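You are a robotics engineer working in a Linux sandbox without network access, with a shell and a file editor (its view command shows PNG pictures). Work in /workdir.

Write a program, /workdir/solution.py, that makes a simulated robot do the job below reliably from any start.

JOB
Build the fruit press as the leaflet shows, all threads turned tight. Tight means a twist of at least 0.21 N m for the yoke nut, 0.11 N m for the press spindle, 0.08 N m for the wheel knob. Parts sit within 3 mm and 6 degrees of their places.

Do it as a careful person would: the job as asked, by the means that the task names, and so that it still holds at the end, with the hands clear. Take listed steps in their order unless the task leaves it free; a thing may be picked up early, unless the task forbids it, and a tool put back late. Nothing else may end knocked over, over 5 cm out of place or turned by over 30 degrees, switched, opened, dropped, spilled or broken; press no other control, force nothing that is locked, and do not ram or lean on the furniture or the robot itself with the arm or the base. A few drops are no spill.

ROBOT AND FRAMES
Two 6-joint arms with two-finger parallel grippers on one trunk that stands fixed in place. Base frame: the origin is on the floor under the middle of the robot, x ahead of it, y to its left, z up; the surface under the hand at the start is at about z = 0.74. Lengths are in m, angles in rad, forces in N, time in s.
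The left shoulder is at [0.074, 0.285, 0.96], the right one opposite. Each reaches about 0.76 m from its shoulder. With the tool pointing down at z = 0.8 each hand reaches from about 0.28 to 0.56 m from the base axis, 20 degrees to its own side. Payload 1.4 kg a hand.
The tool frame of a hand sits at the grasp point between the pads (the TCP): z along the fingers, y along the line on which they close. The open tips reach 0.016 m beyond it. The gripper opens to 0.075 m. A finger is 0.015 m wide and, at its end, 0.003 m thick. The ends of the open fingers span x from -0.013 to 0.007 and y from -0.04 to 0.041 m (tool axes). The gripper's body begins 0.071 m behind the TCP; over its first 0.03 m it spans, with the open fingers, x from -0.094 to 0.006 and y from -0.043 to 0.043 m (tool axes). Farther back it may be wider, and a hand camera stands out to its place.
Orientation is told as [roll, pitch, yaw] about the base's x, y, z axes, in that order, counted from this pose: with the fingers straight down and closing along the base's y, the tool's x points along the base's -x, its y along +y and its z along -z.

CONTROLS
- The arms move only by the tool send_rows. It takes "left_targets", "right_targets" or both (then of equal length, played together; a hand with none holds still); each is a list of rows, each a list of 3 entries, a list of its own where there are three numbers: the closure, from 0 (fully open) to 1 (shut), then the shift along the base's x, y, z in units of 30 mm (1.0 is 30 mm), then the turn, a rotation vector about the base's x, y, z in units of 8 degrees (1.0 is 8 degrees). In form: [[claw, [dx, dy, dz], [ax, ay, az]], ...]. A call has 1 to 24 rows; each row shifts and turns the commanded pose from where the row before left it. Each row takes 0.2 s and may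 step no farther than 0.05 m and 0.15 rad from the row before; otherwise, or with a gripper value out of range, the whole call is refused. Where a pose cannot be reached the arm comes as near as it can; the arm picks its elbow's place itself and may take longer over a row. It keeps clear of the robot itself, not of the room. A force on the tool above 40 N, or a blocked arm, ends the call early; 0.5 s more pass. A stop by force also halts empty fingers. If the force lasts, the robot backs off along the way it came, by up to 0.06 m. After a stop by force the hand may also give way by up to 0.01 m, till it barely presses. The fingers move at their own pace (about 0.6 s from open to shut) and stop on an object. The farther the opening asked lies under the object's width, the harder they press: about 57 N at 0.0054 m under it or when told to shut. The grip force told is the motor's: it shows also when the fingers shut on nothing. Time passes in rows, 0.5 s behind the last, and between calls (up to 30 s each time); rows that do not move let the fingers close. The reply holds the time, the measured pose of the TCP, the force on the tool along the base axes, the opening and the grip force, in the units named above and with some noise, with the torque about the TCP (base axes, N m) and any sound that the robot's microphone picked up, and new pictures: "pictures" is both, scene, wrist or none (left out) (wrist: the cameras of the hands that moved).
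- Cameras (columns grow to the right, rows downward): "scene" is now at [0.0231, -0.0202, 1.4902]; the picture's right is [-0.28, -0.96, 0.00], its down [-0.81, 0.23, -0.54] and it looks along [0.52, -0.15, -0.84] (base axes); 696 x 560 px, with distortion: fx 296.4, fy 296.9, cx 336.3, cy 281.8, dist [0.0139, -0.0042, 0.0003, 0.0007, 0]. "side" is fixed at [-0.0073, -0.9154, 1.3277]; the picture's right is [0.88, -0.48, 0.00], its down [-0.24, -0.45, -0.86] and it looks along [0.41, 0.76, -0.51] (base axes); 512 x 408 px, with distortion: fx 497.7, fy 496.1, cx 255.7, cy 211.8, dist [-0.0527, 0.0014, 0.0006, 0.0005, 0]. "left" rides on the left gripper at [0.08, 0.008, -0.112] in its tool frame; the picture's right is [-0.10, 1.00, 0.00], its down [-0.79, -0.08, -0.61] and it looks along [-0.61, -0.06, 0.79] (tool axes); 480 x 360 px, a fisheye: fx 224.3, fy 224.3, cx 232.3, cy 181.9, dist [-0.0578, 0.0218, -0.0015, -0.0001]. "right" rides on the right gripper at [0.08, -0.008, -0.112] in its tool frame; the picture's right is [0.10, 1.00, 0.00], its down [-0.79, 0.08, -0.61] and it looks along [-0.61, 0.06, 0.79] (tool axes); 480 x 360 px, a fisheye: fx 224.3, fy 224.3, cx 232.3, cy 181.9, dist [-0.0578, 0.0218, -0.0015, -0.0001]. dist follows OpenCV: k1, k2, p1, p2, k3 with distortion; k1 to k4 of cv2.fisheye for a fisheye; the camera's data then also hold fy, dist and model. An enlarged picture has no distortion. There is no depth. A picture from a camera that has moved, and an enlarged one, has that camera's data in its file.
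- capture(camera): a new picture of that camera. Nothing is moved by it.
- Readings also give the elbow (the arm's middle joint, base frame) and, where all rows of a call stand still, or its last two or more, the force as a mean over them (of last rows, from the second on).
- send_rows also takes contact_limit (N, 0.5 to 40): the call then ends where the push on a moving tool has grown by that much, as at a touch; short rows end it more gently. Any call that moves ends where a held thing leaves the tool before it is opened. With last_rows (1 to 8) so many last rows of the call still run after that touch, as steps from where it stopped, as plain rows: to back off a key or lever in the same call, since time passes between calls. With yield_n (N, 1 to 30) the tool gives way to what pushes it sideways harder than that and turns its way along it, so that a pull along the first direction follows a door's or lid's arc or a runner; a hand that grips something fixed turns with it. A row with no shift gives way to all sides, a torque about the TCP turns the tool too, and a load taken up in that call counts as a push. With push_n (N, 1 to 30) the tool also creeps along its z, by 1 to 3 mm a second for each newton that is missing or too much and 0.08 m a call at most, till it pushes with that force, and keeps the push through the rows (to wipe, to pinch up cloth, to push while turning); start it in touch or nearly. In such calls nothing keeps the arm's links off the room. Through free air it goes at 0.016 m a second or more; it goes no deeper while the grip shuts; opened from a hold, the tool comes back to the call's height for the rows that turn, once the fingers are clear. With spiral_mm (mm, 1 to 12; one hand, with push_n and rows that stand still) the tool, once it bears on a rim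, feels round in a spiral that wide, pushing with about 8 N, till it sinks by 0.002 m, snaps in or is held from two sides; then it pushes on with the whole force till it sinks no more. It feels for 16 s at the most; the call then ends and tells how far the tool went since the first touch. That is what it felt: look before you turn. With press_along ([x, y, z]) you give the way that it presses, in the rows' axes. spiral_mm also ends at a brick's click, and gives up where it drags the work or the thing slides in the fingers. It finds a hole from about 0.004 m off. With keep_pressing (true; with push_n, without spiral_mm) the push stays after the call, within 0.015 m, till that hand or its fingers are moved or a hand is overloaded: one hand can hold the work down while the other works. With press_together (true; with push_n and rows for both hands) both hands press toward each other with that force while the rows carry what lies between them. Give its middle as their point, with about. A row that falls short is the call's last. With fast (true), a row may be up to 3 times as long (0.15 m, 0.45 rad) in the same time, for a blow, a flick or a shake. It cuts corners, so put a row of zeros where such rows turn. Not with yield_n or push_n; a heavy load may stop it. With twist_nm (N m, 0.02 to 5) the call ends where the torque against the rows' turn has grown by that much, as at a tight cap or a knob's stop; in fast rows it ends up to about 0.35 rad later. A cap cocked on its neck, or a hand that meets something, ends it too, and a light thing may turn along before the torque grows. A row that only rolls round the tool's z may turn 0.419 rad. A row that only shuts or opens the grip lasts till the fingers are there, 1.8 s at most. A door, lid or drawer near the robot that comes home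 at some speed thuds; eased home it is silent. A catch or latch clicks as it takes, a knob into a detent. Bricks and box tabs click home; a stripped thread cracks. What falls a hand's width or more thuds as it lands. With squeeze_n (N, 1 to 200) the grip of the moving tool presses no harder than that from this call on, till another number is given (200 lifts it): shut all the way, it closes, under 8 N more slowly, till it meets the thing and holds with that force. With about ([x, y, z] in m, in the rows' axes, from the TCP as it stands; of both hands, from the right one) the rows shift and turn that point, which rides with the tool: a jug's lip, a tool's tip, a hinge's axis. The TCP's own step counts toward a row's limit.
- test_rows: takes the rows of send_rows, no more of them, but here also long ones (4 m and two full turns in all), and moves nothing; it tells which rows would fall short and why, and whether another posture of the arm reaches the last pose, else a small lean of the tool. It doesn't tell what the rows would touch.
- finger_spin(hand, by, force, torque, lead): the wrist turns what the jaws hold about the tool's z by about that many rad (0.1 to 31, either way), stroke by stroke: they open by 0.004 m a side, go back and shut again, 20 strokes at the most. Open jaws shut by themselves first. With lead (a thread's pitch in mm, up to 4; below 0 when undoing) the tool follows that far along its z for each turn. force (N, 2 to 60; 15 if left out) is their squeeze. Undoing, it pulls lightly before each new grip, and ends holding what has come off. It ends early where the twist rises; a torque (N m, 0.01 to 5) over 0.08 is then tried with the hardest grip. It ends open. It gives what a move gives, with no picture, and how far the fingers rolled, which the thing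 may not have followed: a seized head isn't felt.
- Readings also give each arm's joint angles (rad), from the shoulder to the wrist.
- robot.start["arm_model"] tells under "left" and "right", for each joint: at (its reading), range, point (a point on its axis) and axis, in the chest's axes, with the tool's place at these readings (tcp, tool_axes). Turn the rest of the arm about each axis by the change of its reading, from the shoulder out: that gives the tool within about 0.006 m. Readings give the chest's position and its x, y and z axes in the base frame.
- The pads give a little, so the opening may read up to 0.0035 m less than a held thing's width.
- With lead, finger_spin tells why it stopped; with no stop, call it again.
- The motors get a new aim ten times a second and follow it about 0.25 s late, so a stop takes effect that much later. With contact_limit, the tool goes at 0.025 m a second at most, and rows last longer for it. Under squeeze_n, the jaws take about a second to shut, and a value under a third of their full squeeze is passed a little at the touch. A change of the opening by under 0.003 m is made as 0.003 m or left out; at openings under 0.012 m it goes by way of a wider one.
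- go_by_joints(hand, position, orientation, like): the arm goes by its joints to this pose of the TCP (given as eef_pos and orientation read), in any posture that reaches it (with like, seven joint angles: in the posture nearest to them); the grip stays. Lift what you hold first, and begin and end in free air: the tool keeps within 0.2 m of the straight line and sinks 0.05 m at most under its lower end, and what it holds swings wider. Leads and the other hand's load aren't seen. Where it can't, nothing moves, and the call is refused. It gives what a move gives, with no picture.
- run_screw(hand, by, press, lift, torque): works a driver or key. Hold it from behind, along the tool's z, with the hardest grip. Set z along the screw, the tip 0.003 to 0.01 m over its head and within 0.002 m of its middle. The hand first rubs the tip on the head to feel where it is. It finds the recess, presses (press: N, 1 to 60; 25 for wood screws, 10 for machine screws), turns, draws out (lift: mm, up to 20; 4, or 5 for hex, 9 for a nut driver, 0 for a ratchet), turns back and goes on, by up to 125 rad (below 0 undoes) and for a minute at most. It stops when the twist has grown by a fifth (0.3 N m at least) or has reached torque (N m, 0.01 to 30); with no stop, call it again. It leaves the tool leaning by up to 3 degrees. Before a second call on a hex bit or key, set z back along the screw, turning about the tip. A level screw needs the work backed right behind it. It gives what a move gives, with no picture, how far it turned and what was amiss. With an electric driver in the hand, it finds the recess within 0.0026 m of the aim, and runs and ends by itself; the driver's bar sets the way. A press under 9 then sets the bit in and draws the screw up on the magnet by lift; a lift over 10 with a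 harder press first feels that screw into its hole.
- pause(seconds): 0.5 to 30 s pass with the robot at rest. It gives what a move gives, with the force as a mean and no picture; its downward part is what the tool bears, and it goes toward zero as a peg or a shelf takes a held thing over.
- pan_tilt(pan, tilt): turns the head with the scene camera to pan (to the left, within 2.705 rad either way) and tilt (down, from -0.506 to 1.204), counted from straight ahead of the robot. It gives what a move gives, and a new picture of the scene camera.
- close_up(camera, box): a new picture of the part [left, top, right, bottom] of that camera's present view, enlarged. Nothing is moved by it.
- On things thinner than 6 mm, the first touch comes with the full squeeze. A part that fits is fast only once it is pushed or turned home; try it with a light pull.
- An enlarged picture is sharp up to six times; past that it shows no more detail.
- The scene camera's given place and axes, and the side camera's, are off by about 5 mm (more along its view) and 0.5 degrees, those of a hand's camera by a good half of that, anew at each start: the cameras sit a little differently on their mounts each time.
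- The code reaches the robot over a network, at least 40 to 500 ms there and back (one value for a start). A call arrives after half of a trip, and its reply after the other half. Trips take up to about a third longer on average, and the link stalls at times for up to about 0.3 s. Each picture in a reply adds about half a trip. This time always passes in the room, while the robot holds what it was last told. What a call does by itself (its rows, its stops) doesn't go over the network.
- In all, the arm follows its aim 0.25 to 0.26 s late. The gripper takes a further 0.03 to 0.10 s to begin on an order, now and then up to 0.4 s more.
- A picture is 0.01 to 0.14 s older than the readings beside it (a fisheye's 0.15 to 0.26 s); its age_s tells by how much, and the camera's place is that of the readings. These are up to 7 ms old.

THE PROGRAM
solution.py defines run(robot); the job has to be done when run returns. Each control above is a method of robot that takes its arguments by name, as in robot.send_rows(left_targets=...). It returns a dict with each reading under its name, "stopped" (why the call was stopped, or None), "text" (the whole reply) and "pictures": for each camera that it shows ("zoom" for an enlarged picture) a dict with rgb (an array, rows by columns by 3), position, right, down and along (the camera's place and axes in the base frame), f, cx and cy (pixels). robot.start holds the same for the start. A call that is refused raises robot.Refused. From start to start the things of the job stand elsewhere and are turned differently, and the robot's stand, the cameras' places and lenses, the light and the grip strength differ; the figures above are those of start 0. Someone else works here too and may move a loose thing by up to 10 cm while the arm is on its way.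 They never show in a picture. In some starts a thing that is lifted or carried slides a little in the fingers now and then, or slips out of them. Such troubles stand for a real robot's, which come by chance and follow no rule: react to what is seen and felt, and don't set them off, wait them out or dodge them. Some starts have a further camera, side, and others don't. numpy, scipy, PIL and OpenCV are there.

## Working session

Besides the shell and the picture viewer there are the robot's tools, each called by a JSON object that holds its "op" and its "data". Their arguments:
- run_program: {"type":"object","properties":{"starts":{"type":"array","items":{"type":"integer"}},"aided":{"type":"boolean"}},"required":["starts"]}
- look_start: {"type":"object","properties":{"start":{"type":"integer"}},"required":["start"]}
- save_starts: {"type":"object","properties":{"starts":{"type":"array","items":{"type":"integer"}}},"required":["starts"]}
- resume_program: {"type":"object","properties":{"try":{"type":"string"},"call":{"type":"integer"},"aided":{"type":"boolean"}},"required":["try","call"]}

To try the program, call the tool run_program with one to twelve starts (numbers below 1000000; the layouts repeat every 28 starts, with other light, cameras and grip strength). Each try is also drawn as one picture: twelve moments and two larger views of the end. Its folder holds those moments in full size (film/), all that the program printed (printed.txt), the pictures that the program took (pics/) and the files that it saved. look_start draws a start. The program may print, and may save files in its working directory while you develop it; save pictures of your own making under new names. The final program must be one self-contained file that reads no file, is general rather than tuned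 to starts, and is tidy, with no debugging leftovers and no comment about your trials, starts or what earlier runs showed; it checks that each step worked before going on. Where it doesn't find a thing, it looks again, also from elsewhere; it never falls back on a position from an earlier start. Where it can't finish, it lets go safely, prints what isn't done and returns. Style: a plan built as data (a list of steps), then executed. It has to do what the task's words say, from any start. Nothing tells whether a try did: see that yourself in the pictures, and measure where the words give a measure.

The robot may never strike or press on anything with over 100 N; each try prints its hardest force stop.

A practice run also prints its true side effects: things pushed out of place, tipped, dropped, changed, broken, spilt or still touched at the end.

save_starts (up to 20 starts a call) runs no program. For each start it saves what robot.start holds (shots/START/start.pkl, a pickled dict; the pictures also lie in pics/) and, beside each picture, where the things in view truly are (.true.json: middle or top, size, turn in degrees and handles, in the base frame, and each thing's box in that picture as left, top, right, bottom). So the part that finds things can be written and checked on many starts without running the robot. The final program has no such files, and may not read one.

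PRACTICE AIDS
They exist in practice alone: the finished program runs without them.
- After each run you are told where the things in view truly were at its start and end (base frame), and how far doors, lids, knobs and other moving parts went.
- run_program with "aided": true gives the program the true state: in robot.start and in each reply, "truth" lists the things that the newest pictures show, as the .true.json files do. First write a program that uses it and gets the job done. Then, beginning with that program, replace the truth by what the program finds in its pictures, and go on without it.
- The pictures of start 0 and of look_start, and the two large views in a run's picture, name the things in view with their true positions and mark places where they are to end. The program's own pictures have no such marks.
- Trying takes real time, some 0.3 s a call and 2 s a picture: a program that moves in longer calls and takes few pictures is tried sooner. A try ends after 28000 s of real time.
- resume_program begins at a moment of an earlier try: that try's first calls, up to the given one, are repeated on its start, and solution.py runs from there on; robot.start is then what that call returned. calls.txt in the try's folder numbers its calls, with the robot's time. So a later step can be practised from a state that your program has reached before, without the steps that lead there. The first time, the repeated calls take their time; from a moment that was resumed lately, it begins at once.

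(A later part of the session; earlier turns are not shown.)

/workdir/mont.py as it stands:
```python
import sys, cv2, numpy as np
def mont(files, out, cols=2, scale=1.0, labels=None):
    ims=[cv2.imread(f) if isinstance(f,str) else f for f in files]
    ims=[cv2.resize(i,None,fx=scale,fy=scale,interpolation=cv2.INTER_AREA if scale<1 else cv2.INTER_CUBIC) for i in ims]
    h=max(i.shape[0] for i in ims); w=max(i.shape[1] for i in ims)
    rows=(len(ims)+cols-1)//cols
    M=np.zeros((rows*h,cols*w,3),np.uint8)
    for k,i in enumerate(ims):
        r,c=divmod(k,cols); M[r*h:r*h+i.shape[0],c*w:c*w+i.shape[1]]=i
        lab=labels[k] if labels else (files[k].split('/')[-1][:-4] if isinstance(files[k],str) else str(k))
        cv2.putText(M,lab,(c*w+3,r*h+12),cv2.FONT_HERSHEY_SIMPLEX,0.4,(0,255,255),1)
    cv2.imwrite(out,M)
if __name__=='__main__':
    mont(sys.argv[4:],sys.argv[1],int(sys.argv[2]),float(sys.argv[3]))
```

```bash
cd /workdir; head -c 9000 runs/003_start0/printed.txt; ls runs/003_start0/pics
```

```text
/workdir/runs/003_start0 True
0.0 None [0.2918, -0.2647, 1.0299] [0.007, -0.003, 0.002] [-0.2, 0.7, -0.1] [-0.01, 0.0, 0.01] 0.075 [0.124, 0.035, 0.0, 1.59, 1.511, 1.564, 0.122]
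0.9 None [0.292, -0.2647, 1.0299] [0.007, -0.003, 0.002] [0.0, 0.2, -0.3] [0.0, -0.02, 0.01] 0.075 [0.124, 0.035, 0.0, 1.59, 1.511, 1.564, 0.122]
time: 0.9
left_eef_pos: [0.2729, 0.0274, 0.9701]
left_orientation: [-0.004, -0.009, -0.004]
left_force: [-0.7, 0.1, -0.3]
left_mean force: [-0.03, -0.15, 0.01]
left_moment: [0.01, 0.02, 0.02]
left_width: 0.075
left_grip_force: 0.0
left_joint angles: [0.817, 0.389, 0.0, 1.395, 1.347, 1.574, 0.813]
left_elbow: [0.1418, 0.212, 1.204]
right_eef_pos: [0.292, -0.2647, 1.0299]
right_orientation: [0.007, -0.003, 0.002]
right_force: [0.0, 0.2, -0.3]
right_mean force: [0.35, 0.25, 0.13]
right_moment: [0.0, -0.02, 0.01]
right_width: 0.075
right_grip_force: 0.0
right_joint angles: [0.124, 0.035, 0.0, 1.59, 1.511, 1.564, 0.122]
right_elbow: [0.0889, -0.2961, 1.224]
right joints allow a turn about the tool's z of: [1.92, -2.269]
chest position: [-0.0, 0.0, 0.9601]
chest axes: [[1.0, 0.0, 0.0], [0.0, 1.0, 0.0], [0.0, 0.0, 1.0]]
head pan, tilt: [-0.284, 0.995] ['stopped', 'text', 'time', 'left_eef_pos', 'left_orientation', 'left_force', 'left_mean force', 'left_moment', 'left_width', 'left_grip_force', 'left_joint angles', 'left_elbow', 'right_eef_pos', 'right_orientation', 'right_force', 'right_mean force', 'right_moment', 'right_width', 'right_grip_force', 'right_joint angles', 'right_elbow', "right joints allow a turn about the tool's z of", 'chest position', 'chest axes', 'head pan, tilt', 'pictures']
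2.4 None [0.3505, -0.2642, 1.0276] [0.007, -0.016, -0.002] [-2.9, 0.0, -1.5] [0.01, -0.05, 0.0] 0.075 [0.105, 0.251, 0.0, 1.347, 1.525, 1.566, 0.105]
3.5 None [0.3506, -0.2642, 1.0276] [0.007, -0.016, -0.002] [-1.3, 0.1, -1.9] [0.0, -0.02, -0.05] 0.075 [0.103, 0.251, 0.0, 1.347, 1.525, 1.566, 0.105]
4.5 None [0.3506, -0.2642, 1.0276] [0.007, -0.016, -0.002] [-2.5, -0.5, -1.7] [0.01, -0.01, -0.03] 0.075 [0.103, 0.253, 0.0, 1.347, 1.525, 1.566, 0.105]
5.5 None [0.3507, -0.264, 1.0279] [0.007, -0.014, 0.0] [-2.4, -0.2, -1.7] [0.01, -0.03, 0.0] 0.075 [0.105, 0.255, 0.0, 1.344, 1.529, 1.566, 0.105]
6.6 None [0.3507, -0.2637, 1.0276] [0.007, -0.012, 0.0] [-3.8, -0.3, -1.9] [-0.01, -0.04, 0.03] 0.075 [0.105, 0.257, 0.0, 1.344, 1.529, 1.566, 0.105]
7.7 None [0.3509, -0.2631, 1.0277] [0.007, -0.014, 0.002] [-2.7, -0.3, -1.3] [-0.03, -0.04, 0.01] 0.075 [0.106, 0.257, 0.0, 1.34, 1.529, 1.564, 0.105]
8.7 None [0.3509, -0.2626, 1.0279] [0.007, -0.014, 0.002] [-1.2, -1.0, -1.6] [-0.04, -0.02, -0.02] 0.075 [0.108, 0.257, 0.0, 1.34, 1.529, 1.564, 0.106]
9.8 None [0.3511, -0.2622, 1.0279] [0.007, -0.014, 0.002] [-1.2, 0.0, -0.2] [0.0, 0.01, -0.01] 0.075 [0.11, 0.257, 0.0, 1.34, 1.529, 1.564, 0.108]
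10.8 None [0.351, -0.2608, 1.0277] [0.007, -0.014, 0.004] [-1.4, -1.3, -1.2] [0.0, 0.02, 0.04] 0.075 [0.113, 0.258, 0.0, 1.34, 1.529, 1.564, 0.11]
11.9 None [0.3508, -0.2605, 1.0278] [0.007, -0.012, 0.004] [-2.3, -1.0, -1.3] [0.01, -0.07, 0.05] 0.075 [0.115, 0.258, 0.0, 1.34, 1.531, 1.564, 0.112]
13.0 None [0.3508, -0.2591, 1.0279] [0.009, -0.012, 0.004] [-1.9, 0.0, -2.0] [-0.01, -0.04, 0.05] 0.075 [0.119, 0.258, 0.0, 1.34, 1.531, 1.564, 0.115]
14.0 None [0.3512, -0.2593, 1.0281] [0.009, -0.014, 0.003] [-2.3, -0.4, -1.7] [0.01, -0.01, 0.0] 0.075 [0.119, 0.258, 0.0, 1.339, 1.531, 1.564, 0.115]
15.0 None [0.3511, -0.2598, 1.0279] [0.009, -0.014, 0.002] [-1.4, 1.0, -1.0] [0.0, 0.01, 0.02] 0.075 [0.117, 0.258, 0.0, 1.339, 1.531, 1.564, 0.115]
16.0 None [0.3512, -0.26, 1.028] [0.009, -0.014, 0.002] [1.2, -0.2, 0.7] [0.01, 0.0, -0.05] 0.075 [0.117, 0.258, 0.0, 1.339, 1.529, 1.564, 0.113]
17.0 None [0.3515, -0.2604, 1.0279] [0.007, -0.014, 0.0] [-2.0, -0.8, -0.1] [-0.01, -0.01, -0.02] 0.075 [0.113, 0.258, 0.0, 1.337, 1.531, 1.564, 0.113]
18.1 None [0.3516, -0.2614, 1.0278] [0.007, -0.014, 0.0] [-1.5, 1.2, -0.9] [0.01, 0.0, -0.05] 0.075 [0.112, 0.258, 0.0, 1.337, 1.531, 1.564, 0.112]
19.2 None [0.3516, -0.2623, 1.0281] [0.007, -0.014, -0.002] [-0.5, -0.2, -0.8] [0.01, 0.02, 0.0] 0.075 [0.108, 0.258, 0.0, 1.337, 1.531, 1.564, 0.11]
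20.2 None [0.3518, -0.2632, 1.028] [0.007, -0.014, -0.002] [-0.8, 0.9, -0.6] [-0.02, -0.03, 0.02] 0.075 [0.106, 0.26, 0.0, 1.337, 1.531, 1.566, 0.106]
21.3 None [0.3518, -0.2641, 1.0279] [0.007, -0.014, -0.002] [-0.9, 0.1, -0.1] [0.01, 0.02, -0.02] 0.075 [0.103, 0.26, 0.0, 1.337, 1.531, 1.566, 0.105]
22.3 None [0.3519, -0.2641, 1.0279] [0.007, -0.014, -0.002] [-0.6, -0.1, -0.8] [0.01, -0.02, -0.01] 0.075 [0.103, 0.26, 0.0, 1.337, 1.531, 1.566, 0.105]
23.4 None [0.352, -0.2641, 1.0278] [0.007, -0.016, -0.002] [0.0, -0.3, 0.9] [-0.03, 0.02, -0.01] 0.075 [0.103, 0.26, 0.0, 1.337, 1.529, 1.566, 0.105]
24.4 None [0.3519, -0.2641, 1.0275] [0.007, -0.014, -0.002] [0.3, 0.8, 1.0] [-0.03, 0.03, -0.03] 0.075 [0.103, 0.26, 0.0, 1.339, 1.529, 1.566, 0.105]
25.5 None [0.3511, -0.2645, 1.0257] [0.007, -0.009, -0.002] [-1.2, 0.1, -0.3] [-0.02, 0.06, 0.01] 0.075 [0.103, 0.26, 0.0, 1.347, 1.525, 1.566, 0.105]
26.6 None [0.3518, -0.2644, 1.0253] [0.007, -0.01, -0.002] [1.7, 0.2, 1.2] [0.0, 0.05, 0.01] 0.075 [0.103, 0.26, 0.0, 1.349, 1.522, 1.566, 0.105]
27.7 None [0.3518, -0.2642, 1.0245] [0.007, -0.01, -0.002] [1.4, 0.5, 1.0] [-0.01, 0.04, -0.02] 0.075 [0.103, 0.26, 0.0, 1.351, 1.518, 1.566, 0.105]
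28.9 None [0.352, -0.2641, 1.023] [0.007, -0.01, -0.002] [1.0, 0.1, 1.1] [0.02, 0.01, -0.03] 0.075 [0.103, 0.26, 0.0, 1.358, 1.513, 1.566, 0.105]
29.9 None [0.3519, -0.2645, 1.0217] [0.007, -0.009, -0.002] [-0.6, -0.5, 1.2] [-0.03, 0.04, -0.04] 0.075 [0.103, 0.26, 0.0, 1.363, 1.51, 1.566, 0.105]
31.0 None [0.3517, -0.2646, 1.0217] [0.007, -0.007, -0.002] [0.4, 0.7, 0.2] [0.0, 0.02, -0.02] 0.075 [0.103, 0.26, 0.0, 1.363, 1.51, 1.566, 0.105]
32.0 None [0.3516, -0.2646, 1.0218] [0.007, -0.007, -0.002] [-0.5, 0.6, -1.5] [-0.02, 0.02, -0.01] 0.075 [0.103, 0.26, 0.0, 1.363, 1.511, 1.566, 0.105]
33.0 None [0.3515, -0.2647, 1.0218] [0.007, -0.007, -0.002] [-0.6, 0.8, -0.5] [-0.02, 0.0, -0.04] 0.075 [0.103, 0.26, 0.0, 1.363, 1.511, 1.566, 0.105]
34.0 None [0.3511, -0.2644, 1.022] [0.007, -0.005, -0.002] [-2.0, 0.0, -0.4] [0.04, -0.02, 0.0] 0.075 [0.101, 0.26, 0.0, 1.363, 1.513, 1.566, 0.105]
35.1 None [0.3511, -0.2645, 1.0221] [0.007, -0.005, -0.002] [-1.5, 0.1, -1.5] [-0.02, -0.04, 0.01] 0.075 [0.101, 0.26, 0.0, 1.363, 1.513, 1.566, 0.103]
36.2 None [0.351, -0.2647, 1.0234] [0.007, -0.007, -0.002] [-1.6, 0.6, -1.5] [-0.02, -0.01, -0.01] 0.075 [0.101, 0.26, 0.0, 1.356, 1.518, 1.566, 0.103]
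37.2 None [0.3511, -0.2648, 1.025] [0.007, -0.007, -0.002] [-1.9, 0.1, -1.4] [0.01, -0.03, -0.03] 0.075 [0.101, 0.26, 0.0, 1.351, 1.524, 1.566, 0.103]
38.2 None [0.3512, -0.2648, 1.0256] [0.007, -0.009, -0.002] [-1.8, -0.1, -1.2] [0.02, -0.02, -0.04] 0.075 [0.101, 0.26, 0.0, 1.347, 1.525, 1.566, 0.103]
39.3 None [0.3508, -0.2648, 1.0257] [0.007, -0.007, -0.002] [-0.3, 0.7, -0.4] [-0.03, -0.01, -0.01] 0.075 [0.101, 0.26, 0.0, 1.347, 1.527, 1.566, 0.103]
40.4 None [0.3508, -0.2648, 1.0258] [0.007, -0.007, -0.002] [-0.6, 0.1, -0.9] [-0.03, 0.0, -0.03] 0.075 [0.101, 0.26, 0.0, 1.347, 1.527, 1.566, 0.103]
41.4 None [0.3508, -0.2647, 1.0258] [0.007, -0.007, -0.002] [0.6, -0.2, -0.1] [-0.01, 0.0, 0.02] 0.075 [0.101, 0.258, 0.0, 1.347, 1.527, 1.566, 0.103]
42.6 None [0.3508, -0.2648, 1.0259] [0.007, -0.007, -0.002] [1.7, 0.4, 0.4] [0.0, 0.0, -0.04] 0.075 [0.101, 0.258, 0.0, 1.347, 1.527, 1.566, 0.103]
43.6 None [0.3503, -0.2646, 1.0263] [0.007, -0.007, -0.002] [1.6, 1.2, 0.6] [-0.02, -0.02, 0.0] 0.075 [0.101, 0.257, 0.0, 1.349, 1.527, 1.566, 0.103]
44.7 None [0.349, -0.2646, 1.026] [0.007, -0.007, -0.002] [2.3, 0.3, 1.6] [-0.03, -0.06, -0.01] 0.075 [0.101, 0.253, 0.0, 1.354, 1.527, 1.566, 0.103]
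45.7 None [0.3468, -0.2649, 1.0259] [0.007, -0.004, -0.002] [2.1, -0.8, 0.7] [0.0, -0.01, -0.01] 0.075 [0.103, 0.246, 0.0, 1.363, 1.527, 1.566, 0.103]
46.7 None [0.3466, -0.2649, 1.0259] [0.007, -0.004, -0.002] [2.4, 0.2, 0.9] [-0.01, 0.0, 0.0] 0.075 [0.103, 0.246, 0.0, 1.363, 1.527, 1.566, 0.103]
78.44685649871826
{'stopped': None, 'text': 'right hand would fall short: row 1 (row 1: joint 4 at its end (1 is at the shoulder); short by 0.225 m and 0.0 rad; no clear posture reaches the last pose from here; it does with the tool turned by [0.0, -0.524, 0.0] rad about the base axes)', 'right hand would fall short': 'row 1 (row 1: joint 4 at its end (1 is at the shoulder); short by 0.225 m and 0.0 rad; no clear posture reaches the last pose from here; it does with the tool turned by [0.0, -0.524, 0.0] rad about the base axes)', 'pictures': {}}
49.5 None [0.1039, -0.5509, 1.0262] [0.005, -0.007, -0.672] [-1.1, 2.8, -1.9] [-0.03, 0.02, -0.05] 0.075 [-1.3, 0.077, 0.0, 1.56, 1.503, 1.562, -0.628]
49.5 None [0.1759, 0.3868, 1.0178] [0.0, -0.018, 0.662] [-2.2, -1.0, -2.2] [0.01, -0.03, 0.03] 0.075 [-0.648, -0.319, 0.0, 1.939, 1.506, 1.571, 0.014]
87.9250340461731
103.7739086151123 6.04 times; it has an 000_left.json
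000_left.png
000_right.json
000_right.png
000_scene.json
000_scene.png
000_side.json
000_side.png
054_left.json
054_left.png
054_right.json
054_right.png
054_scene.json
054_scene.png
055_zoom.json
055_zoom.png
056_zoom.json
056_zoom.png
057_zoom.json
057_zoom.png
058_zoom.json
058_zoom.png
059_zoom.json
059_zoom.png
060_zoom.json
060_zoom.png
061_zoom.json
061_zoom.png
```

```bash
cd /workdir; R=runs/003_start0/pics; python3 mont.py v/a.png 2 1 $R/054_scene.png $R/05[5-9]_zoom.png;  python3 mont.py v/b.png 2 1 $R/06[01]_zoom.png
```

```text
(no output)
```

View /workdir/v/a.png

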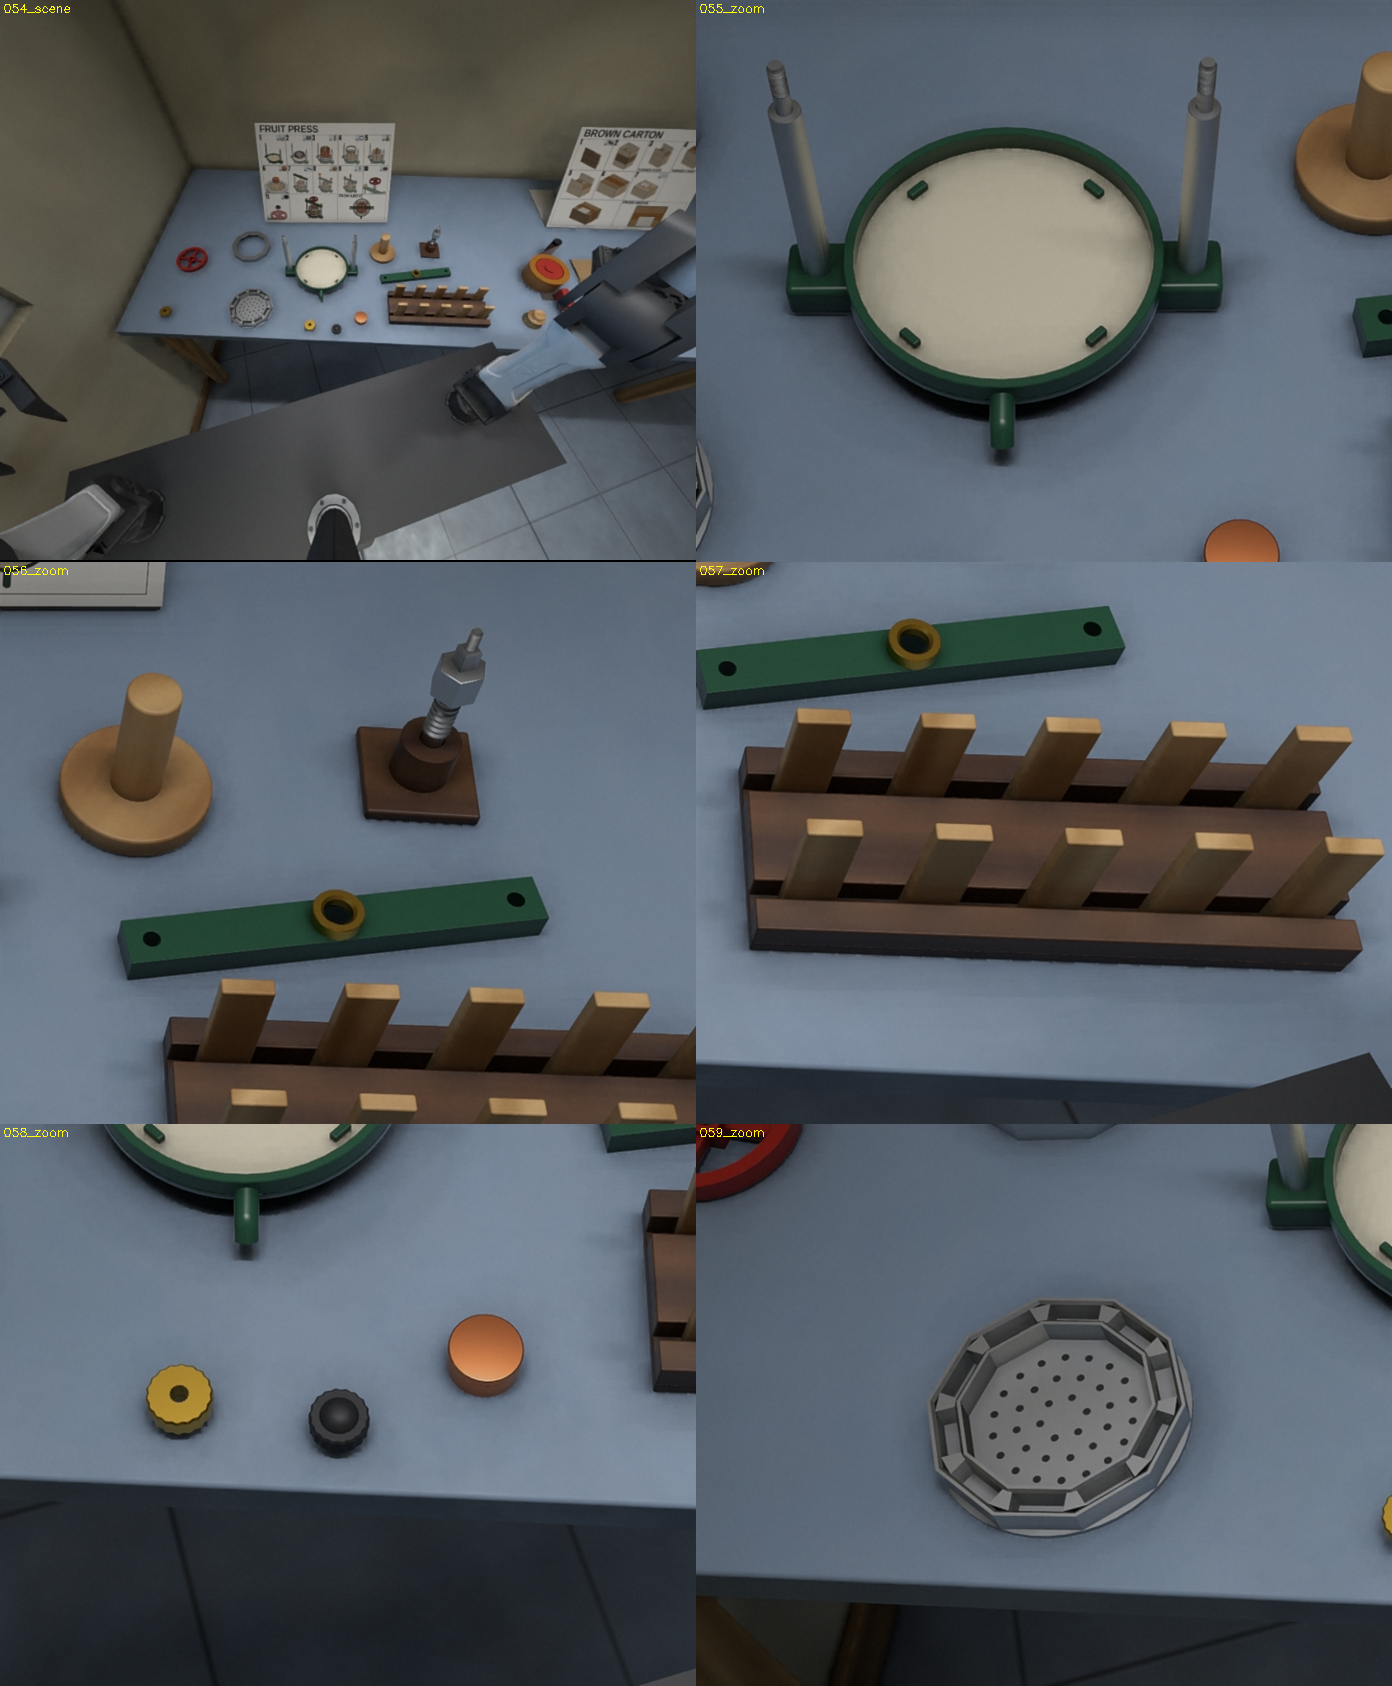

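View /workdir/v/b.png

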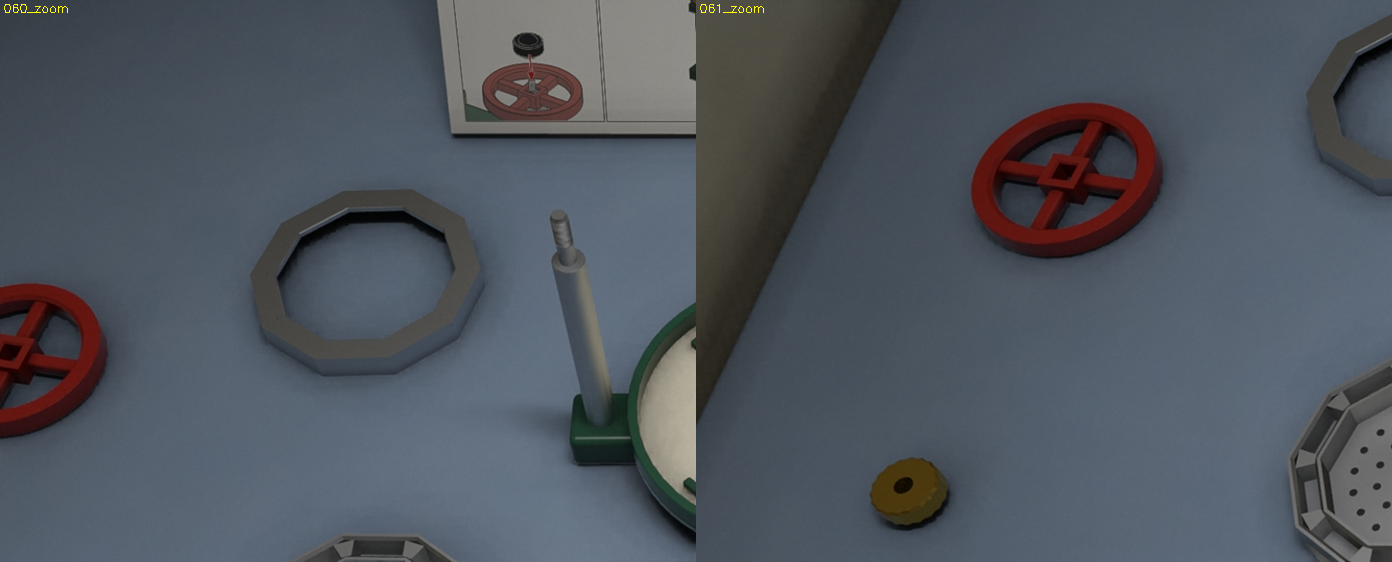

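```bash
cd /workdir; mkdir -p dev; cat > dev/kin.py <<'E'
import numpy as np, cv2
from scipy.spatial.transform import Rotation
np.set_printoptions(precision=4,suppress=True,linewidth=170)
def rx(a): c,s=np.cos(a),np.sin(a); return np.array([[1,0,0],[0,c,-s],[0,s,c]])
def ry(a): c,s=np.cos(a),np.sin(a); return np.array([[c,0,s],[0,1,0],[-s,0,c]])
def rz(a): c,s=np.cos(a),np.sin(a); return np.array([[c,-s,0],[s,c,0],[0,0,1]])
def rexp(v): return cv2.Rodrigues(np.asarray(v,float))[0]
def rlog(R): return Rotation.from_matrix(R).as_rotvec()
def pose(p=(0,0,0),R=None):
    T=np.eye(4); T[:3,3]=p
    if R is not None: T[:3,:3]=R
    return T
inv=np.linalg.inv
def wrap(a,period=2*np.pi): return (a+period/2)%period-period/2
SH={'left':np.array([0.06,0.3,0.96]),'right':np.array([0.06,-0.3,0.96])}
WR=np.array([0.044,0,0.1663])
def myq(h,q):
    s=1 if h=='left' else -1
    return np.array([-s*q[0],q[1],q[3],q[4],s*(q[5]-np.pi/2),s*q[6]])
LO=np.array([-2.58,-1.5359,0.0349,-1.5359,-1.5359,-2.0595]); HI=np.array([2.58,2.0595,3.0543,1.5359,1.5359,2.0595])
def fk(h,q):
    A=rz(q[0]); P=q[1]+q[2]+q[3]-np.pi
    w=np.array([0.02,0,0])+ry(q[1])@[0,0,0.264]+ry(q[1]+q[2]-np.pi/2)@[0.245,0,0.06]+ry(P)@[0,0,-0.074]
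    O=A@ry(P)@rx(q[4])@rz(q[5])
    return pose(SH[h]+A@w-O@WR,O)
def ik(h,T):
    O=T[:3,:3]; w=T[:3,3]+O@WR-SH[h]
    a=np.arctan2(w[1],w[0]); M=rz(-a)@O
    P=np.arctan2(M[0,2],M[2,2]); s=-np.arcsin(M[1,2]); r=np.arctan2(M[1,0],M[1,1])
    x=np.hypot(w[0],w[1])-0.02+0.074*np.sin(P); z=w[2]+0.074*np.cos(P)
    L1,L2,b=0.264,np.hypot(0.245,0.06),np.arctan2(0.245,0.06)
    c=(x*x+z*z-L1*L1-L2*L2)/(2*L1*L2)
    if abs(c)>1: return None
    e=np.arccos(c); p1=np.arctan2(x,z)-np.arctan2(L2*np.sin(e),L1+L2*c); p2=e-b+np.pi/2
    return np.array([a,p1,p2,P+np.pi-p1-p2,s,r])
def margin(h,T):
    q=ik(h,T)
    if q is None: return -1
    return min((q-LO).min(),(HI-q).min())
def read(r,h):
    o=r[h+'_orientation']; return pose(r[h+'_eef_pos'],rz(o[2])@ry(o[1])@rx(o[0]))
def rows(T0,T1,claw,step=0.04,turn=0.13):
    d=T1[:3,3]-T0[:3,3]; w=rlog(T1[:3,:3]@T0[:3,:3].T)
    n=int(max(1,np.ceil(np.linalg.norm(d)/step),np.ceil(np.linalg.norm(w)/turn)))
    return [[claw,(d/n/0.03).tolist(),(w/n/np.radians(8)).tolist()]]*n
def jrows(h,T0,T1,claw):
    q0,q1=ik(h,T0),ik(h,T1)
    n=1
    while True:
        Ts=[fk(h,q0+(q1-q0)*k/n) for k in range(n+1)]
        out=sum([rows(a,b,claw,0.048,0.145) for a,b in zip(Ts,Ts[1:])],[])
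        if len(out)==n: return out
        n+=1
class Dev:
    def __init__(s,robot):
        s.robot=robot; s.r=robot.start; s.cmd={h:read(s.r,h) for h in SH}; s.claw={h:0 for h in SH}; s.log=[]; s.n=0
    def send(s,h,rw,**k):
        for i in range(0,len(rw),24):
            s.r=s.robot.send_rows(**{h+'_targets':rw[i:i+24]},**k); s.n+=1
            if s.r['stopped']: print('STOP',s.r['stopped']); break
        extra=[l for l in s.r['text'].split('\n') if not l.startswith(('left_','right_','time','chest','head')) and 'joints allow' not in l]
        if extra: print('   TEXT',extra)
        return s.r
    def go(s,h,T,joint=True,step=0.04,**k):
        m=margin(h,T)
        if m<0: print('unreachable',h,T[:3,3],ik(h,T)); return None
        s.send(h,jrows(h,s.cmd[h],T,s.claw[h]) if joint else rows(s.cmd[h],T,s.claw[h],step),**k); s.cmd[h]=T.copy()
        if s.r['stopped']: s.cmd[h]=read(s.r,h)
        return s.r
    def grip(s,h,c,**k):
        s.claw[h]=c; return s.send(h,[[c,[0,0,0],[0,0,0]]],**k)
    def show(s,h,tag=''):
        r=s.r; T=read(r,h); C=s.cmd[h]
        print(tag,s.n,r['time'],h,T[:3,3],'lag',((T[:3,3]-C[:3,3])*1000).round(1),np.degrees(rlog(T[:3,:3]@C[:3,:3].T)).round(1),'F',r[h+'_force'],'M',r[h+'_moment'],'w',r[h+'_width'],r[h+'_grip_force'])
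    def pic(s,cam,box=None,tag=''):
        p=s.robot.close_up(camera=cam,box=[float(b) for b in box])['pictures']['zoom'] if box is not None else s.robot.capture(camera=cam)['pictures'][cam]
        s.n+=1
        s.log.append(dict(n=s.n,cam=cam,tag=tag,pic=p,r={k:v for k,v in s.r.items() if k not in('pictures','text','arm_model')},cmd={h:s.cmd[h].copy() for h in SH}))
        return p
    def save(s):
        import pickle; pickle.dump(s.log,open('log.pkl','wb'))
E
cat > dev/t1.py <<'E'
from kin import *
import pickle
for s in range(3):
    d=pickle.load(open(f'/workdir/shots/{s}/start.pkl','rb'))
    for h in SH:
        q=myq(h,d[h+'_joint angles']); T=read(d,h); print((fk(h,q)-T)[:3].ravel(), ik(h,T)-q)
        p=d['pictures'][h]; print(inv(T)@pose(p['position'],np.c_[p['right'],p['down'],p['along']]))
print('max radial TCP distance for vertical tool, margin 0.03')
for z in (0.75,0.8,0.85,0.9,0.93,0.96,0.98,1.0):
    out=[]
    for yaw in (0,45,90,115):
        rs=[r for r in np.arange(0.1,0.7,0.005) if margin('right',pose(SH['right']*[1,1,0]+[r,0,z],rz(np.radians(yaw))))>0.03]
        out.append((round(min(rs),3),round(max(rs),3)) if rs else None)
    print(z,[tuple(map(float,o)) if o else o for o in out])
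print('with outward tilt')
for z in (0.75,0.85,0.97):
  for t in (10,20,30,45,60):
    out=[]
    for yaw in (0,90):
        rs=[r for r in np.arange(0.1,0.9,0.005) if margin('right',pose(SH['right']*[1,1,0]+[r,0,z],ry(-np.radians(t))@rz(np.radians(yaw))))>0.03]
        out.append((float(round(min(rs),3)),float(round(max(rs),3))) if rs else None)
    print(z,t,out)
E
cd dev; python3 t1.py
```

```text
[-0.     -0.     -0.0006  0.0002  0.     -0.      0.0015  0.0001  0.0006 -0.0015 -0.      0.0003] [-0.0008  0.001  -0.0003  0.0007  0.0006  0.0008]
[[ 0.0978  0.7872  0.6089 -0.0803]
 [ 0.9952 -0.0781 -0.0589  0.0084]
 [ 0.0012  0.6116 -0.7911  0.112 ]
 [ 0.      0.      0.      1.    ]]
[-0.     -0.     -0.0017  0.0004  0.     -0.     -0.0004  0.0002  0.0017  0.0004 -0.      0.0001] [-0.0003 -0.0001  0.0007  0.0012 -0.0002  0.0003]
[[-0.0964  0.7869  0.6094 -0.0805]
 [ 0.9953  0.0757  0.0597 -0.0076]
 [ 0.0009  0.6123 -0.7906  0.1111]
 [ 0.      0.      0.      1.    ]]
[-0.      0.      0.0012 -0.0004 -0.      0.     -0.001   0.0001 -0.0012  0.001   0.     -0.0001] [ 0.0006 -0.0002 -0.0005 -0.0009  0.0003 -0.0005]
[[ 0.0972  0.7869  0.6095 -0.08  ]
 [ 0.9953 -0.0773 -0.059   0.0076]
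 [ 0.0007  0.6124 -0.7906  0.1115]
 [ 0.      0.      0.      1.    ]]
[ 0.      0.001   0.0017 -0.0002 -0.001   0.     -0.0002 -0.0003 -0.0017  0.0002  0.     -0.0003] [ 0.0011 -0.0015  0.     -0.0002  0.0004 -0.0001]
[[-0.0967  0.7874  0.609  -0.0799]
 [ 0.9953  0.0762  0.0596 -0.0084]
 [ 0.0005  0.6118 -0.7911  0.111 ]
 [ 0.      0.      0.      1.    ]]
[-0.     -0.002  -0.0019  0.0002  0.0021  0.      0.0014  0.      0.0019 -0.0014 -0.      0.0003] [-0.0004  0.002  -0.0014  0.0018 -0.0005 -0.0016]
[[ 0.0973  0.787   0.6092 -0.0798]
 [ 0.9953 -0.0768 -0.0595  0.0078]
 [ 0.      0.6121 -0.7907  0.1115]
 [ 0.      0.      0.      1.    ]]
[ 0.      0.      0.0019 -0.0004  0.      0.      0.0009  0.0001 -0.0019 -0.0009  0.      0.    ] [-0.0008 -0.0001 -0.     -0.0017  0.0011  0.0008]
[[-0.0963  0.7871  0.6093 -0.0799]
 [ 0.9953  0.0759  0.0595 -0.0083]
 [ 0.0005  0.6122 -0.7906  0.1112]
 [ 0.      0.      0.      1.    ]]
max radial TCP distance for vertical tool, margin 0.03
0.75 [(0.1, 0.49), (0.1, 0.5), (0.1, 0.53), (0.12, 0.55)]
0.8 [(0.1, 0.485), (0.1, 0.495), (0.1, 0.525), (0.1, 0.545)]
0.85 [(0.1, 0.47), (0.1, 0.485), (0.1, 0.515), (0.1, 0.53)]
0.9 [(0.1, 0.45), (0.1, 0.46), (0.1, 0.49), (0.1, 0.51)]
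0.93 [(0.1, 0.425), (0.1, 0.44), (0.1, 0.47), (0.1, 0.49)]
0.96 [(0.1, 0.4), (0.1, 0.41), (0.1, 0.44), (0.105, 0.46)]
0.98 [(0.1, 0.375), (0.1, 0.385), (0.11, 0.415), (0.13, 0.435)]
1.0 [(0.11, 0.34), (0.12, 0.35), (0.145, 0.38), (0.165, 0.4)]
with outward tilt
0.75 10 [(0.105, 0.53), (0.145, 0.575)]
0.75 20 [(0.15, 0.575), (0.185, 0.615)]
0.75 30 [(0.195, 0.615), (0.225, 0.65)]
0.75 45 [(0.255, 0.67), (0.27, 0.7)]
0.75 60 [(0.33, 0.715), (0.1, 0.73)]
0.85 10 [(0.1, 0.515), (0.1, 0.56)]
0.85 20 [(0.1, 0.56), (0.1, 0.6)]
0.85 30 [(0.1, 0.6), (0.1, 0.645)]
0.85 45 [(0.14, 0.665), (0.1, 0.7)]
0.85 60 [(0.29, 0.72), (0.1, 0.74)]
0.97 10 [(0.1, 0.455), (0.1, 0.505)]
0.97 20 [(0.1, 0.51), (0.1, 0.555)]
0.97 30 [(0.1, 0.555), (0.1, 0.605)]
0.97 45 [(0.1, 0.625), (0.125, 0.67)]
0.97 60 [(0.145, 0.69), (0.145, 0.725)]
```

```bash
cd /workdir; cat > dev/cam.py <<'E'
from kin import *
import json
class Cam:
    def __init__(s,p,T=None):
        s.rgb=p.get('rgb'); s.f=p['f']; s.fy=p.get('fy',p['f']); s.c=np.array([p['cx'],p['cy']]); s.model=p.get('model'); s.dist=np.array(p.get('dist',[0]*5),float)
        R=np.c_[p['right'],p['down'],p['along']]; u,_,v=np.linalg.svd(R)
        s.T=pose(p['position'],u@v) if T is None else T
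    def px(s,X):
        x=X[...,:2]/X[...,2:]
        if s.model=='fisheye':
            r=np.linalg.norm(X[...,:2],axis=-1,keepdims=True)+1e-12; t=np.arctan2(r,X[...,2:]); k=s.dist; t2=t*t
            x=X[...,:2]/r*t*(1+t2*(k[0]+t2*(k[1]+t2*(k[2]+t2*k[3]))))
        elif s.model=='radial':
            k=s.dist; r2=(x*x).sum(-1,keepdims=True); a,b=x[...,:1],x[...,1:]
            x=x*(1+k[0]*r2+k[1]*r2*r2)+np.concatenate([2*k[2]*a*b+k[3]*(r2+2*a*a),k[2]*(r2+2*b*b)+2*k[3]*a*b],-1)
        return x*[s.f,s.fy]+s.c
    def project(s,P): return s.px((np.asarray(P,float)-s.T[:3,3])@s.T[:3,:3])
    def ray(s,uv):
        x=(np.asarray(uv,float)-s.c)/[s.f,s.fy]
        if s.model=='fisheye':
            r=np.linalg.norm(x,axis=-1,keepdims=True)+1e-12; t=r.copy(); k=s.dist
            for _ in range(8): t2=t*t; t=r/(1+t2*(k[0]+t2*(k[1]+t2*(k[2]+t2*k[3]))))
            d=np.concatenate([x/r*np.sin(t),np.cos(t)],-1)
        else:
            y=x.copy()
            if s.model=='radial':
                for _ in range(5): y=y+x-(s.px(np.concatenate([y,np.ones_like(y[...,:1])],-1))-s.c)/[s.f,s.fy]
            d=np.concatenate([y,np.ones_like(y[...,:1])],-1); d/=np.linalg.norm(d,axis=-1,keepdims=True)
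        return d@s.T[:3,:3].T
    def hit(s,uv,z):
        d=s.ray(uv); return s.T[:3,3]+d*((z-s.T[2,3])/d[...,2:])
def load(path):
    p=json.load(open(path+'.json')); p['rgb']=cv2.imread(path+'.png')[...,::-1].copy(); return Cam(p)
E
cd dev; python3 - <<'E'
from cam import *
c=load('../runs/003_start0/pics/054_scene')
for n,uv,z in [('wheel',(191,259),.75),('nutL',(165,311),.75),('nut',(309,325),.75),('knob',(336,328),.75),('cap',(361,316),.757),('spindle',(429,250),.745),('base',(321,268),.755),('sieve',(251,308),.75),('hoop',(251,245),.75),('tableLfront',(117,329),.74),('tableLback',(192,167),.74),('front',(500,348),.74),('leafL',(264,222),.74),('leafR',(386,222),.74),('wallfloor',(207,400),0),('wallfloor',(195,430),0)]:
    print(n,c.hit(uv,z))
print(json.load(open('../runs/003_start0/pics/055_zoom.json')), json.load(open('../runs/003_start0/pics/054_scene.json')))
E
```

```text
wheel [0.6931 0.2578 0.75  ]
nutL [0.5252 0.3315 0.75  ]
nut [ 0.3709 -0.0442  0.75  ]
knob [ 0.3419 -0.1122  0.75  ]
cap [ 0.3539 -0.1871  0.757 ]
spindle [ 0.521  -0.4757  0.745 ]
base [ 0.5424 -0.1229  0.755 ]
sieve [0.4674 0.1004 0.75  ]
hoop [0.6977 0.0707 0.75  ]
tableLfront [0.5111 0.4597 0.74  ]
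tableLback [1.1788 0.2459 0.74  ]
front [ 0.172  -0.5108  0.74  ]
leafL [0.7979 0.0153 0.74  ]
leafR [ 0.6794 -0.3909  0.74  ]
wallfloor [0.4826 0.4858 0.    ]
wallfloor [0.3669 0.5438 0.    ]
{'position': [0.0231, -0.0202, 1.4902], 'right': [-0.2798, -0.96, 0.0], 'down': [-0.8052, 0.2347, -0.5445], 'along': [0.5228, -0.1524, -0.8387], 'f': 1779.1, 'cx': 397.9, 'cy': 342.4, 'age_s': 0.034} {'position': [0.023, -0.0201, 1.4902], 'right': [-0.2799, -0.96, 0.0], 'down': [-0.8052, 0.2347, -0.5446], 'along': [0.5228, -0.1524, -0.8387], 'f': 296.4, 'cx': 336.3, 'cy': 281.8, 'fy': 296.9, 'dist': [0.0139, -0.0042, 0.0003, 0.0007, 0], 'model': 'radial', 'age_s': 0.043}
```

```bash
cd /workdir; cat >> dev/cam.py <<'E'
MOUNT={'left':pose([-0.08,0.008,0.1115],np.array([[0.0973,0.787,0.6092],[0.9953,-0.0772,-0.0592],[0.0006,0.612,-0.7908]])),
       'right':pose([-0.08,-0.008,0.1112],np.array([[-0.0965,0.7871,0.6093],[0.9953,0.0759,0.0596],[0.0006,0.6121,-0.7908]]))}
for _h in MOUNT:
    u,_,v=np.linalg.svd(MOUNT[_h][:3,:3]); MOUNT[_h][:3,:3]=u@v
FISH=dict(f=224.3,fy=224.3,cx=232.3,cy=181.9,dist=[-0.0578,0.0218,-0.0015,-0.0001],model='fisheye',right=[1,0,0],down=[0,1,0],along=[0,0,1],position=[0,0,0])
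def viewpose(h,target,dist,tilt=0,yaw=0,ang=17):
    target=np.array(target,float); d=target-SH[h]; az=np.arctan2(d[1],d[0])
    O=rz(az)@ry(-np.radians(tilt))@rz(np.radians(yaw)); a=np.radians(ang)
    return pose(target-O@(MOUNT[h][:3,3]+dist*np.array([np.sin(a),0,-np.cos(a)])),O)
def boxat(uv,zoom,W=480,H=360):
    w,h=W/zoom,H/zoom; x=np.clip(uv[0]-w/2,0,W-w); y=np.clip(uv[1]-h/2,0,H-h); return [x,y,x+w,y+h]
def handbox(D,h,target,zoom):
    return boxat(Cam(FISH,read(D.r,h)@MOUNT[h]).project(target),zoom)
E
cat > solution.py <<'E'
import sys; sys.path.insert(0,'/workdir/dev')
from cam import *
def run(robot):
    D=Dev(robot)
    def view(h,tag,target,dist,tilt,yaw,zooms,ang=17):
        T=viewpose(h,target,dist,tilt,yaw,ang)
        if D.go(h,T) is None: return
        D.show(h,tag)
        for z in zooms: D.pic(h,handbox(D,h,target,z) if z else None,tag)
    D.go('left',pose([0.25,0.3,0.98]))
    h='right'
    B=[0.54,-0.125,0.77]
    view(h,'base',B,0.33,10,0,[0,1.7])
    view(h,'base',B,0.33,10,60,[0,1.7])
    view(h,'base',B,0.33,10,-60,[0,1.7])
    view(h,'base',B,0.33,30,0,[0,1.7])
    view(h,'base',B,0.33,0,0,[0,1.7])
    D.go(h,pose([0.33,-0.15,0.97]))
    view(h,'cap',[0.349,-0.192,0.75],0.22,0,0,[0,3])
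    view(h,'knob',[0.337,-0.115,0.75],0.18,0,0,[3.5])
    view(h,'nut',[0.366,-0.048,0.75],0.18,0,0,[3.5])
    D.go(h,pose([0.33,-0.15,0.97]))
    view(h,'rack',[0.315,-0.406,0.8],0.25,0,0,[0,2])
    view(h,'yoke',[0.438,-0.398,0.76],0.25,0,0,[0,2])
    view(h,'spindle',[0.517,-0.48,0.8],0.25,15,0,[0,3])
    view(h,'spindle',[0.517,-0.48,0.8],0.28,45,0,[3])
    D.go(h,pose([0.3,-0.35,0.98]))
    h='left'
    view(h,'sieve',[0.468,0.095,0.75],0.2,0,0,[0,1.8,4])
    view(h,'sieve',[0.468,0.095,0.75],0.22,35,0,[2,4])
    view(h,'hoop',[0.692,0.064,0.75],0.22,35,0,[0,2])
    view(h,'wheel',[0.688,0.253,0.75],0.22,30,0,[0,2.5])
    D.go(h,pose([0.3,0.2,0.98]))
    D.save()
E
```

```text
(no output)
```

{"op": "run_program", "data": {"starts": [0]}}

```text
start 0: the program ran to its end; ended at 52 s after 45 calls; force stops 0; side effects: none; picture: runs/004_start0/film.png
truly, at the start (base frame, m): press base middle [0.521, -0.126, 0.826], turned -106.0 degrees; sieve base middle [0.468, 0.095, 0.749], turned 91.0 degrees; beech stave middle [0.324, -0.293, 0.786], turned -19.0 degrees; beech stave middle [0.306, -0.345, 0.786], turned -19.0 degrees; beech stave middle [0.289, -0.397, 0.786], turned -19.0 degrees; beech stave middle [0.271, -0.449, 0.786], turned -19.0 degrees; beech stave middle [0.254, -0.501, 0.786], turned -19.0 degrees; beech stave middle [0.377, -0.311, 0.786], turned -19.0 degrees; beech stave middle [0.359, -0.363, 0.786], turned -19.0 degrees; beech stave middle [0.342, -0.415, 0.786], turned -19.0 degrees; beech stave middle [0.324, -0.467, 0.786], turned -19.0 degrees; beech stave middle [0.307, -0.519, 0.786], turned -19.0 degrees; top hoop middle [0.692, 0.064, 0.747], turned -122.0 degrees; press block middle [0.55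, -0.335, 0.782], turned -47.0 degrees; thrust cap middle [0.349, -0.192, 0.748], turned -121.0 degrees; press yoke middle [0.438, -0.398, 0.752], turned -99.0 degrees
truly, at the end (base frame, m): press base middle [0.521, -0.126, 0.826], turned -106.0 degrees; sieve base middle [0.468, 0.095, 0.749], turned 91.0 degrees; beech stave middle [0.324, -0.293, 0.786], turned -19.0 degrees; beech stave middle [0.306, -0.345, 0.786], turned -19.0 degrees; beech stave middle [0.289, -0.397, 0.786], turned -19.0 degrees; beech stave middle [0.271, -0.449, 0.786], turned -19.0 degrees; beech stave middle [0.254, -0.501, 0.786], turned -19.0 degrees; beech stave middle [0.377, -0.311, 0.786], turned -19.0 degrees; beech stave middle [0.359, -0.363, 0.786], turned -19.0 degrees; beech stave middle [0.342, -0.415, 0.786], turned -19.0 degrees; beech stave middle [0.324, -0.467, 0.786], turned -19.0 degrees; beech stave middle [0.307, -0.519, 0.786], turned -19.0 degrees; top hoop middle [0.692, 0.064, 0.747], turned -122.0 degrees; press block middle [0.55, -0.335, 0.782], turned -47.0 degrees; thrust cap middle [0.349, -0.192, 0.748], turned -121.0 degrees; press yoke middle [0.438, -0.398, 0.752], turned -99.0 degrees
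base 2 4.4 right [ 0.4901 -0.1348  0.9714] lag [1.4 0.4 3. ] [ 0.3 -0.4 -0.4] F [4.8, 1.0, 2.1] M [-0.01, 0.08, 0.0] w 0.075 0.0
base 5 7.8 right [ 0.4964 -0.1535  0.9634] lag [ 0.3 -1.6 -5.2] [-0.   0.9 -0.5] F [4.7, 2.2, 1.3] M [-0.02, 0.03, -0.05] w 0.075 0.1
base 8 12.8 right [ 0.4983 -0.1196  0.9745] lag [-0.9  0.8  3.5] [-0.2 -0.5  0.4] F [1.7, 0.8, -0.2] M [-0.01, 0.01, -0.03] w 0.075 0.1
base 11 16.3 right [ 0.4287 -0.158   0.9368] lag [ 0.9 -0.6 -2. ] [ 0.3  0.6 -0.7] F [3.5, 0.5, 0.8] M [0.02, 0.02, -0.04] w 0.075 0.0
unreachable right [ 0.5218 -0.1231  0.9744] None
cap 15 20.6 right [ 0.3645 -0.1773  0.8563] lag [3.6 1.7 7.1] [ 0.2 -0.9 -0.2] F [-0.1, 0.9, 1.6] M [-0.05, 0.02, -0.05] w 0.075 0.0
knob 18 23.1 right [ 0.3526 -0.0967  0.8133] lag [-2.7 -3.6  2.4] [-0.2  0.  -0.4] F [-3.9, -1.4, -0.2] M [0.01, -0.01, 0.03] w 0.075 0.0
nut 20 24.9 right [ 0.3824 -0.025   0.8141] lag [ 0.4 -0.6  3.2] [ 0.4 -0.5 -0.4] F [-3.5, -2.7, 1.2] M [-0.01, -0.02, 0.05] w 0.075 0.1
rack 23 29.2 right [ 0.3254 -0.4007  0.9267] lag [ 1.   0.6 -1.2] [-0.3  0.6  0.2] F [0.9, 0.4, -0.7] M [0.0, 0.02, -0.07] w 0.075 0.0
yoke 26 31.7 right [ 0.4444 -0.3946  0.8905] lag [-2.3 -2.6  2.6] [-0.5 -0.5 -0.7] F [-4.2, 0.8, -0.4] M [-0.02, -0.03, 0.0] w 0.075 0.1
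spindle 29 33.9 right [ 0.491 -0.46   0.927] lag [-4.3  2.9  1.7] [0.1 0.5 0.1] F [-2.5, 0.9, -0.5] M [0.05, 0.02, -0.05] w 0.075 0.1
spindle 32 36.5 right [ 0.4163 -0.4331  0.9084] lag [ 0.6 -1.6 -1. ] [0.5 0.6 0.2] F [2.3, -0.8, 0.5] M [0.06, 0.02, 0.02] w 0.075 0.1
sieve 35 41.6 left [0.4907 0.0782 0.8317] lag [7.1 0.  1.9] [-0.8 -1.5  0.3] F [-3.8, 2.9, -1.2] M [0.0, -0.07, -0.01] w 0.075 0.1
sieve 39 45.1 left [0.43   0.1073 0.8401] lag [ 4.8 -0.3  0.1] [0.2 0.4 0.4] F [2.5, -1.2, -0.4] M [0.0, 0.03, -0.01] w 0.075 0.0
unreachable left [0.6481 0.0719 0.84  ] None
wheel 42 48.4 left [0.6531 0.2443 0.8494] lag [ 1.5 -3.4  5.9] [ 0.1 -0.8 -0.4] F [-6.1, 0.9, -0.5] M [-0.04, -0.06, 0.02] w 0.075 0.0
```

```bash
cd /workdir; R=runs/004_start0/pics; ls $R | grep png | tr '\n' ' '; python3 mont.py v/a.png 3 1 $(ls $R/*.png | grep -v 000_ | head -12);  python3 mont.py v/b.png 3 1 $(ls $R/*.png | grep -v 000_ | tail -n +13)
```

```text
000_left.png 000_right.png 000_scene.png 000_side.png 003_right.png 004_zoom.png 007_right.png 008_zoom.png 011_right.png 012_zoom.png 014_right.png 015_zoom.png 019_right.png 020_zoom.png 022_zoom.png 025_zoom.png 028_right.png 029_zoom.png 032_right.png 033_zoom.png 035_right.png 036_zoom.png 039_zoom.png 043_left.png 044_zoom.png 045_zoom.png 047_zoom.png 048_zoom.png 051_left.png 052_zoom.png 
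```

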